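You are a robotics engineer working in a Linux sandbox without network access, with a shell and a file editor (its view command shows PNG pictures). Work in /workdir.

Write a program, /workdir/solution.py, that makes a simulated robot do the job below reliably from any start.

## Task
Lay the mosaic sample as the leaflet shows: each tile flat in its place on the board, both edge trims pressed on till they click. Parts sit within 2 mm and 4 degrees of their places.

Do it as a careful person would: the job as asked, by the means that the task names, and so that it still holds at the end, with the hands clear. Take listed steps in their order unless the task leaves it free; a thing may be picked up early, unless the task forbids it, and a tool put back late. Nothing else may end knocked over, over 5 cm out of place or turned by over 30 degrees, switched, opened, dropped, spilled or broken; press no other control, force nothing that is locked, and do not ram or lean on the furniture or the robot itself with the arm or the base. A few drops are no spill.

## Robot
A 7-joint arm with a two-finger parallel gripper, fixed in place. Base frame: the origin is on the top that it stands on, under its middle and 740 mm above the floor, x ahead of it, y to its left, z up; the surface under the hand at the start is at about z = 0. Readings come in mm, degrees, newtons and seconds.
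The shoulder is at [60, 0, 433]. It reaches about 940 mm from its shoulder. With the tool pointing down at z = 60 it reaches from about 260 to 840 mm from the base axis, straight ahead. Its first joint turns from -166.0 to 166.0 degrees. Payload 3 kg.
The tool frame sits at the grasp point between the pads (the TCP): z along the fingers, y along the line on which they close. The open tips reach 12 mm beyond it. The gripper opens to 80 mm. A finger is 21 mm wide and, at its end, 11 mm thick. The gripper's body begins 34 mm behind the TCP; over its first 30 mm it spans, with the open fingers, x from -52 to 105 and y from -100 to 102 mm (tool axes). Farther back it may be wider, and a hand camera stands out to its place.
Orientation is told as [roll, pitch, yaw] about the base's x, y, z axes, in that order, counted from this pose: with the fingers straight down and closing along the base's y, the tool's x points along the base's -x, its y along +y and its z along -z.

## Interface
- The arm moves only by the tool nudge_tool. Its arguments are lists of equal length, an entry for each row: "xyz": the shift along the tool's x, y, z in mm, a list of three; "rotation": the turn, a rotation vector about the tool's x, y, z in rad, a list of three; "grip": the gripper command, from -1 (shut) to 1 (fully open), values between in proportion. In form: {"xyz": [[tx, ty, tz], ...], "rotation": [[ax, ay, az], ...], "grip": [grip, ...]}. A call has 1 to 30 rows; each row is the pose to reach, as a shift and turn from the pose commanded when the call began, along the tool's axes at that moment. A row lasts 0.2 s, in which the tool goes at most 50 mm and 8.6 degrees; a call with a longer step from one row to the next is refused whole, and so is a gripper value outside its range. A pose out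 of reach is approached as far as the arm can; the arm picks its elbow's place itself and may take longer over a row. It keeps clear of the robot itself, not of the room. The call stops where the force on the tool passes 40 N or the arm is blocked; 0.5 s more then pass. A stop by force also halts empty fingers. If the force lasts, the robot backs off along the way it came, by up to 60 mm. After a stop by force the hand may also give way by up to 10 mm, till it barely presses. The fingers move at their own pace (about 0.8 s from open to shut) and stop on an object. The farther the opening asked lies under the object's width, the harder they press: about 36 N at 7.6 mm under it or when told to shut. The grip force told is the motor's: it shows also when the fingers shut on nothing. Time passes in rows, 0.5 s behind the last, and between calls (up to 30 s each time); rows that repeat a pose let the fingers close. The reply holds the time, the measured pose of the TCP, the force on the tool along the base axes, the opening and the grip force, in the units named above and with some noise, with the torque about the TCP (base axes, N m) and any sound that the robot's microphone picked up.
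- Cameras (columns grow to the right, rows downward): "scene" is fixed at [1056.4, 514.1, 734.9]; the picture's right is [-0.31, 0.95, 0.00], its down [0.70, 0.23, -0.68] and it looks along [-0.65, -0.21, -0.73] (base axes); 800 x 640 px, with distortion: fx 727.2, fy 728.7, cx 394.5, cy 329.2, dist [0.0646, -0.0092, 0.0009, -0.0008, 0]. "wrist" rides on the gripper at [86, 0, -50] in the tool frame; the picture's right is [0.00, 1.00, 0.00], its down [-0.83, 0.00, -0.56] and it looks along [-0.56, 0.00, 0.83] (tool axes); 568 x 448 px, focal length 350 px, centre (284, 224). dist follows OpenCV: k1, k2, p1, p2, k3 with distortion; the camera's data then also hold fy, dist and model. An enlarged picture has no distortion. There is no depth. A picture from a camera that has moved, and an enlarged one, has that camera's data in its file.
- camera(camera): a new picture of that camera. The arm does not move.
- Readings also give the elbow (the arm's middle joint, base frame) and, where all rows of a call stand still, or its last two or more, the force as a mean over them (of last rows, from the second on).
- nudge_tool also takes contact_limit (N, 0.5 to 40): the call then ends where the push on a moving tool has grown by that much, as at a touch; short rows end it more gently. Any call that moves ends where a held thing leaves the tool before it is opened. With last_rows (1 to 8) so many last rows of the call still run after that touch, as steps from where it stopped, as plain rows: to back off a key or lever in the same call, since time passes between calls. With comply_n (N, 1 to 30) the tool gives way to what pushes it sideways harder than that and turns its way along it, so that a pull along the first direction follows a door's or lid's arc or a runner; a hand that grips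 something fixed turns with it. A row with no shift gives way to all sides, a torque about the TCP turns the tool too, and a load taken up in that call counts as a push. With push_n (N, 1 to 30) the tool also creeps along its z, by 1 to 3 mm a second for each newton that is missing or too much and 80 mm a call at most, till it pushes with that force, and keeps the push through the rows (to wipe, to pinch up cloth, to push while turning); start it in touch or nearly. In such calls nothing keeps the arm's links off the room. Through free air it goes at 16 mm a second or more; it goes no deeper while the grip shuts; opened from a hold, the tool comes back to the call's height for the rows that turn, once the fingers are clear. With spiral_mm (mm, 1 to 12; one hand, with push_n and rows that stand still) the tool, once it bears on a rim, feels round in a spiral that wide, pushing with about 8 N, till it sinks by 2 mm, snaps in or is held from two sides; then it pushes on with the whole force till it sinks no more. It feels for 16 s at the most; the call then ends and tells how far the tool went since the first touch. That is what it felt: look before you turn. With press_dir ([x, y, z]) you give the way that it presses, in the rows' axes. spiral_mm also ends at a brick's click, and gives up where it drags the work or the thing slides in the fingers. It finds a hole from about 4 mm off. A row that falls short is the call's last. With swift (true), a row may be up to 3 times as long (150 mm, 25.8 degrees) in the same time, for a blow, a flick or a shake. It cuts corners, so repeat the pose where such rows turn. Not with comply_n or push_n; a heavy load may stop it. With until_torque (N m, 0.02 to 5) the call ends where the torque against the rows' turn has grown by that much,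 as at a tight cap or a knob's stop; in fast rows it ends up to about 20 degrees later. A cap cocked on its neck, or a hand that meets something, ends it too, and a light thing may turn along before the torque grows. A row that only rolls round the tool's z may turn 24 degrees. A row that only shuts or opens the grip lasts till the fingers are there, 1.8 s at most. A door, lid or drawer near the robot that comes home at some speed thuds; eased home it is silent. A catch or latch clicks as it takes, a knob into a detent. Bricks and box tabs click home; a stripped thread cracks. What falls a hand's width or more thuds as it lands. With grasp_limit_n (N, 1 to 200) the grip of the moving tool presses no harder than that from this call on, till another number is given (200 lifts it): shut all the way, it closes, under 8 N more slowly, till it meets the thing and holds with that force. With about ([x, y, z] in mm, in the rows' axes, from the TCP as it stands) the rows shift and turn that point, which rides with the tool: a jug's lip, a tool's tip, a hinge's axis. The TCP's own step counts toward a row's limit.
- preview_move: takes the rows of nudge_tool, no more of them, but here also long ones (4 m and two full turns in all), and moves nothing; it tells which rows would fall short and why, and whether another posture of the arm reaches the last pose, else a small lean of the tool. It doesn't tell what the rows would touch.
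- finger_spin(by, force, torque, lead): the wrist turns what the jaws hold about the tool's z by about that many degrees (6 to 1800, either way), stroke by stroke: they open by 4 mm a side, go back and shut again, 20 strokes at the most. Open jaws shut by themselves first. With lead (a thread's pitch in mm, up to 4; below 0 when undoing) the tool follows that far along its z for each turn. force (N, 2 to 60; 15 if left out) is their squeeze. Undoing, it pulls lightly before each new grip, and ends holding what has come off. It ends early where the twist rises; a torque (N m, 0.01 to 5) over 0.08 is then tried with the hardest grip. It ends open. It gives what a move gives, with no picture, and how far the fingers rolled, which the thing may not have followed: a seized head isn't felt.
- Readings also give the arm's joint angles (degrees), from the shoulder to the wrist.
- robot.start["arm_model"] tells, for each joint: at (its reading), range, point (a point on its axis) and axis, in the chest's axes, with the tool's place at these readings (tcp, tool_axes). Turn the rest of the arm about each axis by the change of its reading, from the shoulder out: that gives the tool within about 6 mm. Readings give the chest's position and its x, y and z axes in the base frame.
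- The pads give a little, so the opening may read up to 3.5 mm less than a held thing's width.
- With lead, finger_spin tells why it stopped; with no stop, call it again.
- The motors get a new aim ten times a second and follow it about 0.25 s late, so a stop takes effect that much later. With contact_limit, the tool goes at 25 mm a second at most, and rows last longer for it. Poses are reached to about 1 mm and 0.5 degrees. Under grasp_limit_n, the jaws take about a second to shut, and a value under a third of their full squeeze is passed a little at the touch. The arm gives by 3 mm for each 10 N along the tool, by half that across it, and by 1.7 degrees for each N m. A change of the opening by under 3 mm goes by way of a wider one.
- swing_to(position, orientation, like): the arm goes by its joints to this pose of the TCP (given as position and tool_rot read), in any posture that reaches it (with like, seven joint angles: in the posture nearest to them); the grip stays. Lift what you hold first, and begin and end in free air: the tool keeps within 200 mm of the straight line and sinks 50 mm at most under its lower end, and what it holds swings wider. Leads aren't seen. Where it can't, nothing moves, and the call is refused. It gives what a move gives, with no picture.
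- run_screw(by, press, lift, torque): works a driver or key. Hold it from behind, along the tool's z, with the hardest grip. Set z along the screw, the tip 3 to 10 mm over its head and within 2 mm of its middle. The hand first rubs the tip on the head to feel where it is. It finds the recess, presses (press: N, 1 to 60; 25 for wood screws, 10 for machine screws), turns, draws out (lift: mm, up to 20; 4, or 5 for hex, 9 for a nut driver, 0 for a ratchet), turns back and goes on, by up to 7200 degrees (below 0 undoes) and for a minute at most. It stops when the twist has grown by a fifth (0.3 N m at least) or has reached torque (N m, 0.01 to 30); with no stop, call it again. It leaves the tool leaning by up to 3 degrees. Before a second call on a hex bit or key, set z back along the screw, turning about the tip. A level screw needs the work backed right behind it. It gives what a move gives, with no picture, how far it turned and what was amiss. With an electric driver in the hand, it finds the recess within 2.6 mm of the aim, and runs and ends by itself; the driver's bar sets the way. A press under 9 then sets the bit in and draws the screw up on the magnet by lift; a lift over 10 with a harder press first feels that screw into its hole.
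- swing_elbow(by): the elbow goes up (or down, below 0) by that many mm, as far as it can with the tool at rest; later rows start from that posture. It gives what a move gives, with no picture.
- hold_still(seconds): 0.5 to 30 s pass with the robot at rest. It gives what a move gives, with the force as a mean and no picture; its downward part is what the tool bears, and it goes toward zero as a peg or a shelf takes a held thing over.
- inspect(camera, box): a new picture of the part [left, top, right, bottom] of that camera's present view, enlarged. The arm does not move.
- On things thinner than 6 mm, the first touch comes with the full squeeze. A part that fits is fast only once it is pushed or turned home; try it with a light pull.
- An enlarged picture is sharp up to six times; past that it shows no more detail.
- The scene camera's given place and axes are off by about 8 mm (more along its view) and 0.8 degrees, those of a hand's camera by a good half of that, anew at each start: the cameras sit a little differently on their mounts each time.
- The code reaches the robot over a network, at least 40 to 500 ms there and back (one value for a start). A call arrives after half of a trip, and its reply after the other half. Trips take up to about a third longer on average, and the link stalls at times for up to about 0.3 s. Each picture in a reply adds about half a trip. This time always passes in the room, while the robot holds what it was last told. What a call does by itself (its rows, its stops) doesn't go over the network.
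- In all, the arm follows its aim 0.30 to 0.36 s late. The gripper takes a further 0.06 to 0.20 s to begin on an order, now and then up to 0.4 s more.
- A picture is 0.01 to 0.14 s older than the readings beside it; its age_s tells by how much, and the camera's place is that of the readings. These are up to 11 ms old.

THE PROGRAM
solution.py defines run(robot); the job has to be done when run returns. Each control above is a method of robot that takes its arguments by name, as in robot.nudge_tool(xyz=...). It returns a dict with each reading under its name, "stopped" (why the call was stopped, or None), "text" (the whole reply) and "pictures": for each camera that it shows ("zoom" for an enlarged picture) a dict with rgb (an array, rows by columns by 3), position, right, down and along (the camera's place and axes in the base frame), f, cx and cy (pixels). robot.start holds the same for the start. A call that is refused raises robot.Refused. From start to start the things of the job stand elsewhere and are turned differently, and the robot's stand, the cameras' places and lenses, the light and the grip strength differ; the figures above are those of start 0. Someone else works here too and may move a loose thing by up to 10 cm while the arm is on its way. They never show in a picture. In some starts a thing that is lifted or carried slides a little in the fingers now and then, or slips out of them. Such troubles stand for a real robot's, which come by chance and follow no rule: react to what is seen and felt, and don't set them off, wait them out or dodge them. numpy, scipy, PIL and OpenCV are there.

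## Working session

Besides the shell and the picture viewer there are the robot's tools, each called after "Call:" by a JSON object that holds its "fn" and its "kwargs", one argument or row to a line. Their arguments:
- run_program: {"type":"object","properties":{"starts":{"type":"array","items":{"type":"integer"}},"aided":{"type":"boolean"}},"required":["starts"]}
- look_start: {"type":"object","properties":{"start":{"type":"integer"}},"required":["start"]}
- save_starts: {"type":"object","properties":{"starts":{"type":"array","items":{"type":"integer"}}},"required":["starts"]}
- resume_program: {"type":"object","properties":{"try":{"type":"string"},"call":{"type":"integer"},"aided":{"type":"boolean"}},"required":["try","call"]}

Start 0 reads:
t: 0.0
position: [488.9, 272.6, 260.5]
tool_rot: [0.0, 0.0, 0.0]
contact_force: [0.5, 0.6, 0.3]
moment: [-0.02, 0.01, 0.0]
gripper_width: 80.0
grip_force: 0.1
joint angles: [32.2, 8.9, 0.2, 135.7, -0.1, 35.5, 32.4]
elbow: [170.1, 70.1, 733.4]
chest position: [0.1, -0.2, 432.9]
chest axes: [[1.0, 0.0004, 0.0], [-0.0004, 1.0, 0.0], [0.0, 0.0, 1.0]]
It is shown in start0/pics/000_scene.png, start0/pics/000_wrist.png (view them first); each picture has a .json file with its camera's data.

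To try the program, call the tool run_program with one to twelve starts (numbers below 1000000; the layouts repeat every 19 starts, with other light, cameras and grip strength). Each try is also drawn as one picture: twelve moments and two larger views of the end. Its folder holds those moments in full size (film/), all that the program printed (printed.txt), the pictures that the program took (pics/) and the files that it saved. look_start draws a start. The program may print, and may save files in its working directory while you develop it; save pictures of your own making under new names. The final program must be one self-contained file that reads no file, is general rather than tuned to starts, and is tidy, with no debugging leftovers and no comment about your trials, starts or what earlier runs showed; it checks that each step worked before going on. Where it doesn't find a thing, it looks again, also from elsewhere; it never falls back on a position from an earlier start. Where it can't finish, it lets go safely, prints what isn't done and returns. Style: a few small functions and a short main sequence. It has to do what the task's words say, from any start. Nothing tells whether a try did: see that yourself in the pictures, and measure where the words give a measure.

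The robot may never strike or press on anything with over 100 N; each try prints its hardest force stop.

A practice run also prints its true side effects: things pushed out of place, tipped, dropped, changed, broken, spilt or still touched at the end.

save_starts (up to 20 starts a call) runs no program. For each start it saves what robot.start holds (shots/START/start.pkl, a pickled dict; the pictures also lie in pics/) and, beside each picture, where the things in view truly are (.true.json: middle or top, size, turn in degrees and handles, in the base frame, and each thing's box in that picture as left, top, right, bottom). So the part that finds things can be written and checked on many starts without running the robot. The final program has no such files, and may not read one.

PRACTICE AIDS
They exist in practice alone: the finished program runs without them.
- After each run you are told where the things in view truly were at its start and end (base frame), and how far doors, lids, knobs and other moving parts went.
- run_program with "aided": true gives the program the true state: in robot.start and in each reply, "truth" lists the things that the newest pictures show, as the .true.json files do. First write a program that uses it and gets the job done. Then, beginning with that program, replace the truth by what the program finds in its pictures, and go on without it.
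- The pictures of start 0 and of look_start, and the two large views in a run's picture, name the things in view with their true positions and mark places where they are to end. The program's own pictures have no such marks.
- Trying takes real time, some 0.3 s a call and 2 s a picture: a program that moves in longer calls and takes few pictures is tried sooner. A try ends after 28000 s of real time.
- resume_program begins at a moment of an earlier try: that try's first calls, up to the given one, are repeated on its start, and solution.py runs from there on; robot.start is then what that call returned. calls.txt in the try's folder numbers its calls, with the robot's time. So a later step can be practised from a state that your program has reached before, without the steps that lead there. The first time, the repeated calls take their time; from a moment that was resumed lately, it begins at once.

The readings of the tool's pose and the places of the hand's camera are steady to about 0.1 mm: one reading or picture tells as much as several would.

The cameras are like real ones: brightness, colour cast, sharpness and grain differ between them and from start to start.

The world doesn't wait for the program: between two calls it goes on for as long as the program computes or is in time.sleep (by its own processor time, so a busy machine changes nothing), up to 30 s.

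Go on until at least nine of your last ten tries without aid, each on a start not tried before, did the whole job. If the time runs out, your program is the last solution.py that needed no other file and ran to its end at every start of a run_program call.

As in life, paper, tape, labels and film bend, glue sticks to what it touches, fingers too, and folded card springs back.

```bash
cd /workdir; ls -laR . | head -50; cat start0/pics/*.json; nproc; free -g; python3 -V
```

```text
.:
total 16
drwxr-xr-x  4 agent agent 4096 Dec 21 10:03 .
drwxr-xr-x 22 root  root  4096 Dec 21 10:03 ..
drwxr-xr-x  2 agent agent 4096 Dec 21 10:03 pics
drwxr-xr-x  3 agent agent 4096 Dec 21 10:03 start0

./pics:
total 8
drwxr-xr-x 2 agent agent 4096 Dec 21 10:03 .
drwxr-xr-x 4 agent agent 4096 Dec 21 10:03 ..

./start0:
total 12
drwxr-xr-x 3 agent agent 4096 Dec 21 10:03 .
drwxr-xr-x 4 agent agent 4096 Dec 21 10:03 ..
drwxr-xr-x 2 agent agent 4096 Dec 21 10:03 pics

./start0/pics:
total 988
drwxr-xr-x 2 agent agent   4096 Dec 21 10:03 .
drwxr-xr-x 3 agent agent   4096 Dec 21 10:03 ..
-rw-r--r-- 1 agent agent    273 Jan  1  1970 000_scene.json
-rw-r--r-- 1 agent agent 673759 Jan  1  1970 000_scene.png
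-rw-r--r-- 1 agent agent    192 Jan  1  1970 000_wrist.json
-rw-r--r-- 1 agent agent 317166 Jan  1  1970 000_wrist.png
{"position": [1056.4, 514.1, 734.9], "right": [-0.3093, 0.951, 0.0], "down": [0.6971, 0.2267, -0.6802], "along": [-0.6469, -0.2104, -0.733], "f": 727.2, "cx": 394.5, "cy": 329.2, "fy": 728.7, "dist": [0.0646, -0.0092, 0.0009, -0.0008, 0], "model": "radial", "age_s": 0.119}{"position": [402.8, 272.6, 310.8], "right": [-0.0021, 1.0, -0.0014], "down": [0.8264, 0.0026, 0.5631], "along": [0.5631, 0.0001, -0.8264], "f": 350.1, "cx": 284.0, "cy": 224.0, "age_s": 0.12}2
               total        used        free      shared  buff/cache   available
Mem:               3           0           3           0           0           3
Swap:              0           0           0
Python 3.13.15
```

View /workdir/start0/pics/000_scene.png

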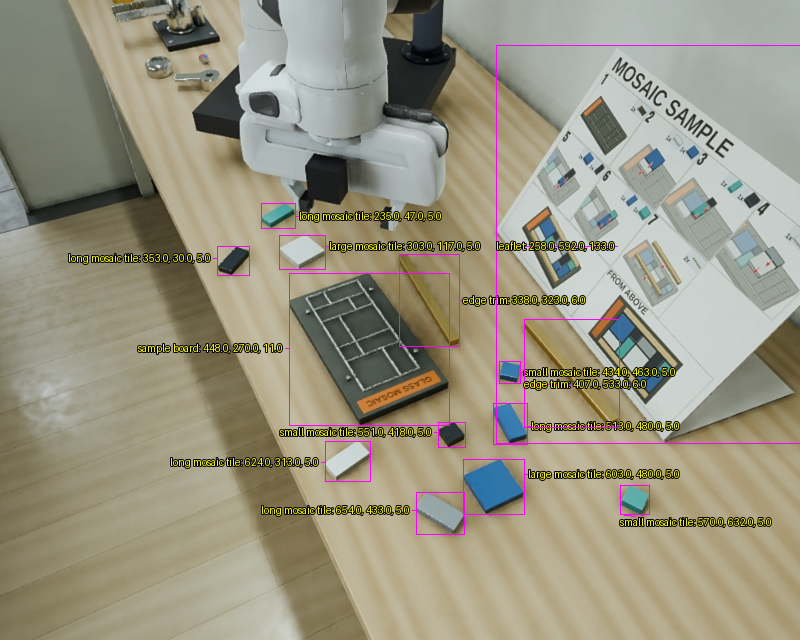

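View /workdir/start0/pics/000_wrist.png

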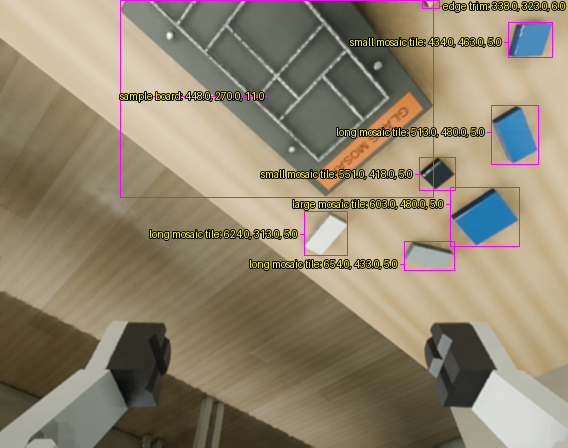

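Call:
{"fn": "save_starts", "kwargs": {
  "starts": [0,1,2,3,4,5,6,7,8,9,10,11,12,13,14,15,16,17,18]
}}

```text
shots/0: start.pkl, pics/000_scene.true.json, pics/000_wrist.true.json
shots/1: start.pkl, pics/000_scene.true.json, pics/000_wrist.true.json
shots/2: start.pkl, pics/000_scene.true.json, pics/000_wrist.true.json
shots/3: start.pkl, pics/000_scene.true.json, pics/000_wrist.true.json
shots/4: start.pkl, pics/000_scene.true.json, pics/000_wrist.true.json
shots/5: start.pkl, pics/000_scene.true.json, pics/000_wrist.true.json
shots/6: start.pkl, pics/000_scene.true.json, pics/000_wrist.true.json
shots/7: start.pkl, pics/000_scene.true.json, pics/000_wrist.true.json
shots/8: start.pkl, pics/000_scene.true.json, pics/000_wrist.true.json
shots/9: start.pkl, pics/000_scene.true.json, pics/000_wrist.true.json
shots/10: start.pkl, pics/000_scene.true.json, pics/000_wrist.true.json
shots/11: start.pkl, pics/000_scene.true.json, pics/000_wrist.true.json
shots/12: start.pkl, pics/000_scene.true.json, pics/000_wrist.true.json
shots/13: start.pkl, pics/000_scene.true.json, pics/000_wrist.true.json
shots/14: start.pkl, pics/000_scene.true.json, pics/000_wrist.true.json
shots/15: start.pkl, pics/000_scene.true.json, pics/000_wrist.true.json
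shots/16: start.pkl, pics/000_scene.true.json, pics/000_wrist.true.json
shots/17: start.pkl, pics/000_scene.true.json, pics/000_wrist.true.json
shots/18: start.pkl, pics/000_scene.true.json, pics/000_wrist.true.json
```

Call:
{"fn": "look_start", "kwargs": {
  "start": 1
}}

```text
t: 0.0
position: [542.1, -36.8, 258.3]
tool_rot: [0.1, 0.0, 0.0]
contact_force: [-0.6, 0.2, 0.3]
moment: [0.03, -0.03, -0.03]
gripper_width: 80.3
grip_force: 0.0
joint angles: [-17.9, 5.9, 13.3, 140.5, -2.4, 33.7, -2.7]
elbow: [172.0, -17.6, 736.8]
chest position: [0.0, 0.1, 433.0]
chest axes: [[1.0, -0.0002, 0.0], [0.0002, 1.0, 0.0], [0.0, 0.0, 1.0]]
pictures: runs/002_start1/pics/000_scene.png, runs/002_start1/pics/000_wrist.png
```

```bash
cd /workdir; ls shots/0 shots/0/pics runs/*/*; cat shots/0/pics/000_scene.true.json; echo; python3 -c "
import pickle
d=pickle.load(open('shots/0/start.pkl','rb'))
for k,v in d.items():
    if k=='pictures':
        for c,p in v.items(): print(c,{a:(b if a!='rgb' else b.shape) for a,b in p.items()})
    else: print(k,repr(v))
"
```

```text
runs/002_start1/pics:
000_scene.json
000_scene.png
000_wrist.json
000_wrist.png

shots/0:
pics
start.pkl

shots/0/pics:
000_scene.json
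000_scene.png
000_scene.true.json
000_wrist.json
000_wrist.png
000_wrist.true.json
{"time_s": 0.0, "things": [{"name": "sample board", "centre": [448.0, 270.0, 11.0], "size": [228.0, 124.0, 22.0], "yaw": -134.0, "tilt": 0, "foot_top_z": [0.0, 22.0], "box": [289, 273, 449, 425]}, {"name": "large mosaic tile", "centre": [603.0, 480.0, 5.0], "size": [49.0, 49.0, 10.0], "yaw": 135.0, "tilt": 0, "foot_top_z": [0.0, 10.0], "box": [463, 459, 524, 514]}, {"name": "long mosaic tile", "centre": [624.0, 313.0, 5.0], "size": [49.0, 23.0, 10.0], "yaw": 148.0, "tilt": 0, "foot_top_z": [0.0, 10.0], "box": [325, 441, 370, 481]}, {"name": "small mosaic tile", "centre": [551.0, 418.0, 5.0], "size": [23.0, 23.0, 10.0], "yaw": -131.0, "tilt": 0, "foot_top_z": [0.0, 10.0], "box": [438, 422, 465, 447]}, {"name": "long mosaic tile", "centre": [235.0, 47.0, 5.0], "size": [49.0, 23.0, 10.0], "yaw": 155.0, "tilt": 0, "foot_top_z": [0.0, 10.0], "box": [261, 203, 295, 228]}, {"name": "long mosaic tile", "centre": [654.0, 433.0, 5.0], "size": [49.0, 23.0, 10.0], "yaw": 74.0, "tilt": 0, "foot_top_z": [0.0, 10.0], "box": [416, 492, 464, 534]}, {"name": "large mosaic tile", "centre": [303.0, 117.0, 5.0], "size": [49.0, 49.0, 10.0], "yaw": -121.0, "tilt": 0, "foot_top_z": [0.0, 10.0], "box": [279, 235, 325, 269]}, {"name": "long mosaic tile", "centre": [353.0, 30.0, 5.0], "size": [49.0, 23.0, 10.0], "yaw": 173.0, "tilt": 0, "foot_top_z": [0.0, 10.0], "box": [217, 246, 249, 275]}, {"name": "small mosaic tile", "centre": [434.0, 463.0, 5.0], "size": [23.0, 23.0, 10.0], "yaw": 3.0, "tilt": 0, "foot_top_z": [0.0, 10.0], "box": [499, 361, 520, 383]}, {"name": "small mosaic tile", "centre": [570.0, 632.0, 5.0], "size": [23.0, 23.0, 10.0], "yaw": 76.0, "tilt": 0, "foot_top_z": [0.0, 10.0], "box": [620, 485, 649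, 514]}, {"name": "long mosaic tile", "centre": [513.0, 480.0, 5.0], "size": [49.0, 23.0, 10.0], "yaw": 37.0, "tilt": 0, "foot_top_z": [0.0, 10.0], "box": [493, 403, 527, 444]}, {"name": "edge trim", "centre": [407.0, 533.0, 6.0], "size": [184.0, 14.0, 11.0], "yaw": 45.0, "tilt": 0, "foot_top_z": [0.0, 11.0], "box": [524, 319, 619, 427]}, {"name": "edge trim", "centre": [338.0, 323.0, 6.0], "size": [184.0, 14.0, 11.0], "yaw": 40.0, "tilt": 0, "foot_top_z": [0.0, 11.0], "box": [399, 254, 459, 346]}, {"name": "leaflet", "centre": [258.0, 592.0, 133.0], "size": [420.0, 193.0, 265.0], "yaw": 41.0, "tilt": 0, "foot_top_z": [0.0, 265.0], "box": [496, 45, 814, 443]}]}
stopped None
text 't: 0.0\nposition: [488.9, 272.6, 260.5]\ntool_rot: [0.0, 0.0, 0.0]\ncontact_force: [0.5, 0.6, 0.3]\nmoment: [-0.02, 0.01, 0.0]\ngripper_width: 80.0\ngrip_force: 0.1\njoint angles: [32.2, 8.9, 0.2, 135.7, -0.1, 35.5, 32.4]\nelbow: [170.1, 70.1, 733.4]\nchest position: [0.1, -0.2, 432.9]\nchest axes: [[1.0, 0.0004, 0.0], [-0.0004, 1.0, 0.0], [0.0, 0.0, 1.0]]'
t 0.0
position [488.9, 272.6, 260.5]
tool_rot [0.0, 0.0, 0.0]
contact_force [0.5, 0.6, 0.3]
moment [-0.02, 0.01, 0.0]
gripper_width 80.0
grip_force 0.1
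joint angles [32.2, 8.9, 0.2, 135.7, -0.1, 35.5, 32.4]
elbow [170.1, 70.1, 733.4]
chest position [0.1, -0.2, 432.9]
chest axes [[1.0, 0.0004, 0.0], [-0.0004, 1.0, 0.0], [0.0, 0.0, 1.0]]
scene {'position': array([1056.4,  514.1,  734.9]), 'right': array([-0.3093,  0.951 ,  0.    ]), 'down': array([ 0.6971,  0.2267, -0.6802]), 'along': array([-0.6469, -0.2104, -0.733 ]), 'f': 727.2, 'cx': 394.5, 'cy': 329.2, 'fy': 728.7, 'dist': array([ 0.0646, -0.0092,  0.0009, -0.0008,  0.    ]), 'model': 'radial', 'age_s': 0.119, 'rgb': (640, 800, 3)}
wrist {'position': array([402.8, 272.6, 310.8]), 'right': array([-0.0021,  1.    , -0.0014]), 'down': array([0.8264, 0.0026, 0.5631]), 'along': array([ 5.631e-01,  1.000e-04, -8.264e-01]), 'f': 350.1, 'cx': 284.0, 'cy': 224.0, 'age_s': 0.12, 'rgb': (448, 568, 3)}
arm_model {'at': [32.25, 8.88, 0.17, 135.67, -0.05, 35.45, 32.44], 'range': [[-164.0, 164.0], [-99.0, 99.0], [-164.0, 164.0], [6.0, 174.0], [-164.0, 164.0], [-33.0, 179.0], [-209.0, 119.0]], 'point': [[60.0, 0.0, 0.0], [60.0, 0.0, 0.0], [101.2, 26.0, 312.2], [170.1, 69.7, 299.5], [414.7, 225.3, 34.6], [414.7, 225.3, 34.6], [489.0, 272.5, -72.4]], 'axis': [[0.0, 0.0, 1.0], [-0.5336, 0.8457, 0.0], [0.1305, 0.0823, 0.988], [-0.5361, 0.8442, 0.0005], [0.4895, 0.3113, -0.8146], [-0.5367, 0.8438, -0.0001], [0.0001, 0.0, -1.0]], 'slides': [False, False, False, False, False, False, False], 'tcp': [489.0, 272.5, -172.4], 'tool_axes': [[-1.0, -0.0004, -0.0001], [-0.0004, 1.0, 0.0], [0.0001, 0.0, -1.0]]}
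```

View /workdir/runs/002_start1/pics/000_scene.png

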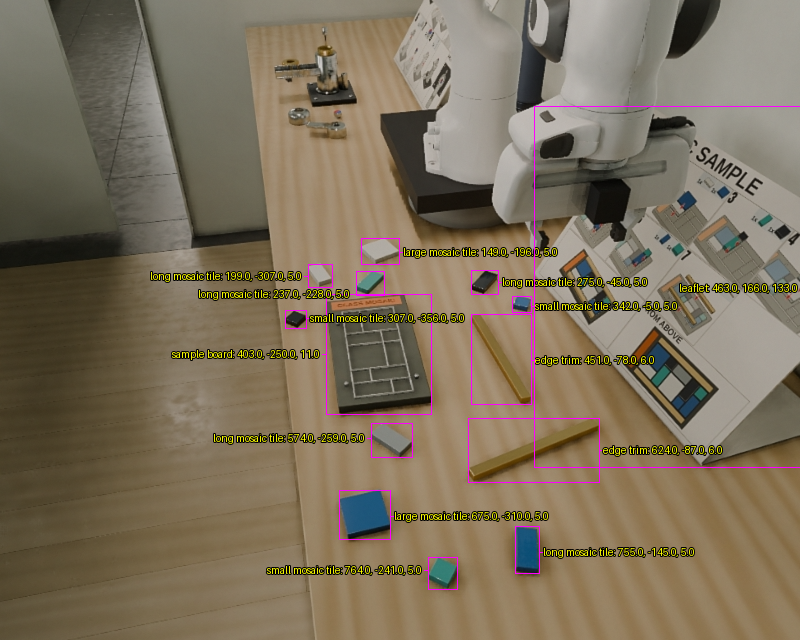

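```bash
cd /workdir; mkdir -p v; python3 -c "
import pickle,cv2,numpy as np,json
ims=[]
for s in range(19):
    d=pickle.load(open(f'shots/{s}/start.pkl','rb'))
    im=d['pictures']['scene']['rgb'][:,:,::-1].copy()
    cv2.putText(im,str(s),(10,40),0,1.3,(0,0,255),3)
    ims.append(im)
    T=json.load(open(f'shots/{s}/pics/000_scene.true.json'))['things']
    print(s,d['position'],d['tool_rot'],d['pictures']['scene']['position'],len(T),[(t['name'][:7],t['centre'][:2],t['yaw'],t['size']) for t in T if t['name'] in('sample board','leaflet')], sorted([t['size'][0]*100+t['size'][1] for t in T if 'tile' in t['name']]))
ims.append(ims[0]*0)
for k in range(5):
    cv2.imwrite(f'v/m{k}.png',np.vstack([np.hstack(ims[4*k:4*k+2]),np.hstack(ims[4*k+2:4*k+4])]))
"
```

```text
0 [488.9, 272.6, 260.5] [0.0, 0.0, 0.0] [1056.4  514.1  734.9] 14 [('sample ', [448.0, 270.0], -134.0, [228.0, 124.0, 22.0]), ('leaflet', [258.0, 592.0], 41.0, [420.0, 193.0, 265.0])] [2323.0, 2323.0, 2323.0, 4923.0, 4923.0, 4923.0, 4923.0, 4923.0, 4949.0, 4949.0]
1 [542.1, -36.8, 258.3] [0.1, 0.0, 0.0] [1151.7 -362.8  673. ] 14 [('sample ', [403.0, -250.0], -3.0, [228.0, 124.0, 22.0]), ('leaflet', [463.0, 166.0], 8.0, [420.0, 193.0, 265.0])] [2323.0, 2323.0, 2323.0, 4923.0, 4923.0, 4923.0, 4923.0, 4923.0, 4949.0, 4949.0]
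2 [429.8, 230.3, 292.1] [0.0, 0.0, 0.0] [  40.4 -697.4  589.7] 14 [('sample ', [563.0, -194.0], 3.0, [228.0, 124.0, 22.0]), ('leaflet', [495.0, 196.0], 6.0, [420.0, 193.0, 265.0])] [2323.0, 2323.0, 2323.0, 4923.0, 4923.0, 4923.0, 4923.0, 4923.0, 4949.0, 4949.0]
3 [484.1, -31.3, 280.7] [-0.1, -0.2, 0.0] [1087.3  340.8  763.9] 13 [('sample ', [476.0, 285.0], 45.0, [228.0, 124.0, 22.0])] [2323.0, 2323.0, 2323.0, 4923.0, 4923.0, 4923.0, 4923.0, 4923.0, 4949.0, 4949.0]
4 [467.8, 128.2, 328.4] [0.0, 0.0, 0.0] [ -39.3 -663.9  754.7] 14 [('sample ', [518.0, -291.0], -101.0, [228.0, 124.0, 22.0]), ('leaflet', [462.0, 83.0], -2.0, [420.0, 193.0, 265.0])] [2323.0, 2323.0, 2323.0, 4923.0, 4923.0, 4923.0, 4923.0, 4923.0, 4949.0, 4949.0]
5 [484.9, 18.2, 346.4] [0.0, 0.0, 0.0] [1269.7 -805.2  805.1] 14 [('sample ', [338.0, -235.0], 0.0, [228.0, 124.0, 22.0]), ('leaflet', [445.0, 148.0], 9.0, [420.0, 193.0, 265.0])] [2323.0, 2323.0, 2323.0, 4923.0, 4923.0, 4923.0, 4923.0, 4923.0, 4949.0, 4949.0]
6 [470.5, 303.2, 277.7] [0.0, 0.0, 0.0] [-50.7 375.6 776.1] 13 [('sample ', [512.0, 231.0], 180.0, [228.0, 124.0, 22.0])] [2323.0, 2323.0, 2323.0, 4923.0, 4923.0, 4923.0, 4923.0, 4923.0, 4949.0, 4949.0]
7 [365.0, 336.5, 324.2] [0.0, 0.0, 0.0] [1479.5  620.9  743.4] 14 [('sample ', [461.0, 286.0], 40.0, [228.0, 124.0, 22.0]), ('leaflet', [300.0, 619.0], 46.0, [420.0, 193.0, 265.0])] [2323.0, 2323.0, 2323.0, 4923.0, 4923.0, 4923.0, 4923.0, 4923.0, 4949.0, 4949.0]
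8 [484.5, 24.1, 297.6] [0.0, 0.0, 0.0] [1422.2  338.2  936. ] 13 [('sample ', [440.0, 179.0], 45.0, [228.0, 124.0, 22.0])] [2323.0, 2323.0, 2323.0, 4923.0, 4923.0, 4923.0, 4923.0, 4923.0, 4949.0, 4949.0]
9 [81.6, 470.8, 297.0] [0.0, 0.0, 0.0] [989.9 471.  886.8] 14 [('sample ', [466.0, 287.0], 43.0, [228.0, 124.0, 22.0]), ('leaflet', [150.0, 464.0], 53.0, [420.0, 193.0, 265.0])] [2323.0, 2323.0, 2323.0, 4923.0, 4923.0, 4923.0, 4923.0, 4923.0, 4949.0, 4949.0]
10 [19.0, 506.3, 334.2] [0.2, 0.1, 0.1] [892.6 649.3 790. ] 14 [('sample ', [405.0, 427.0], 45.0, [228.0, 124.0, 22.0]), ('leaflet', [211.0, 750.0], 42.0, [420.0, 193.0, 265.0])] [2323.0, 2323.0, 2323.0, 4923.0, 4923.0, 4923.0, 4923.0, 4923.0, 4949.0, 4949.0]
11 [198.1, -399.8, 241.1] [0.0, 0.0, 0.0] [1135.1 -603.9  735. ] 13 [('sample ', [530.0, -226.0], 9.0, [228.0, 124.0, 22.0])] [2323.0, 2323.0, 2323.0, 4923.0, 4923.0, 4923.0, 4923.0, 4923.0, 4949.0, 4949.0]
12 [184.1, -397.8, 253.9] [0.0, 0.0, 0.0] [1165.5 -541.9  655.1] 13 [('sample ', [453.0, -279.0], -10.0, [228.0, 124.0, 22.0])] [2323.0, 2323.0, 2323.0, 4923.0, 4923.0, 4923.0, 4923.0, 4923.0, 4949.0, 4949.0]
13 [392.2, 285.8, 241.0] [0.0, 0.0, 0.1] [-116.1  833.2  659.7] 14 [('sample ', [367.0, 313.0], -1.0, [228.0, 124.0, 22.0]), ('leaflet', [390.0, -43.0], 176.0, [420.0, 193.0, 265.0])] [2323.0, 2323.0, 2323.0, 4923.0, 4923.0, 4923.0, 4923.0, 4923.0, 4949.0, 4949.0]
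14 [-42.5, -439.9, 321.7] [0.0, 0.0, 0.0] [  134.4 -1148.4   683.2] 13 [('sample ', [85.0, -414.0], -42.0, [228.0, 124.0, 22.0])] [2323.0, 2323.0, 2323.0, 4923.0, 4923.0, 4923.0, 4923.0, 4923.0, 4949.0, 4949.0]
15 [453.9, -23.4, 316.7] [0.0, 0.0, 0.0] [1005.3  586.5  809.4] 14 [('sample ', [449.0, 294.0], -177.0, [228.0, 124.0, 22.0]), ('leaflet', [389.0, -89.0], -178.0, [420.0, 193.0, 265.0])] [2323.0, 2323.0, 2323.0, 4923.0, 4923.0, 4923.0, 4923.0, 4923.0, 4949.0, 4949.0]
16 [496.3, 259.1, 346.4] [0.0, 0.0, 0.0] [1141.9 -200.   615.9] 14 [('sample ', [379.0, -21.0], 179.0, [228.0, 124.0, 22.0]), ('leaflet', [378.0, 415.0], 4.0, [420.0, 193.0, 265.0])] [2323.0, 2323.0, 2323.0, 4923.0, 4923.0, 4923.0, 4923.0, 4923.0, 4949.0, 4949.0]
17 [480.9, -201.4, 252.5] [0.0, 0.0, 0.0] [1161.4 -507.6  630.6] 14 [('sample ', [470.0, -247.0], 4.0, [228.0, 124.0, 22.0]), ('leaflet', [580.0, 143.0], -4.0, [420.0, 193.0, 265.0])] [2323.0, 2323.0, 2323.0, 4923.0, 4923.0, 4923.0, 4923.0, 4923.0, 4949.0, 4949.0]
18 [508.6, 234.2, 277.5] [0.0, 0.0, 0.0] [1026.6 -256.9  800.5] 14 [('sample ', [438.0, -35.0], 0.0, [228.0, 124.0, 22.0]), ('leaflet', [428.0, 359.0], 10.0, [420.0, 193.0, 265.0])] [2323.0, 2323.0, 2323.0, 4923.0, 4923.0, 4923.0, 4923.0, 4923.0, 4949.0, 4949.0]
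```

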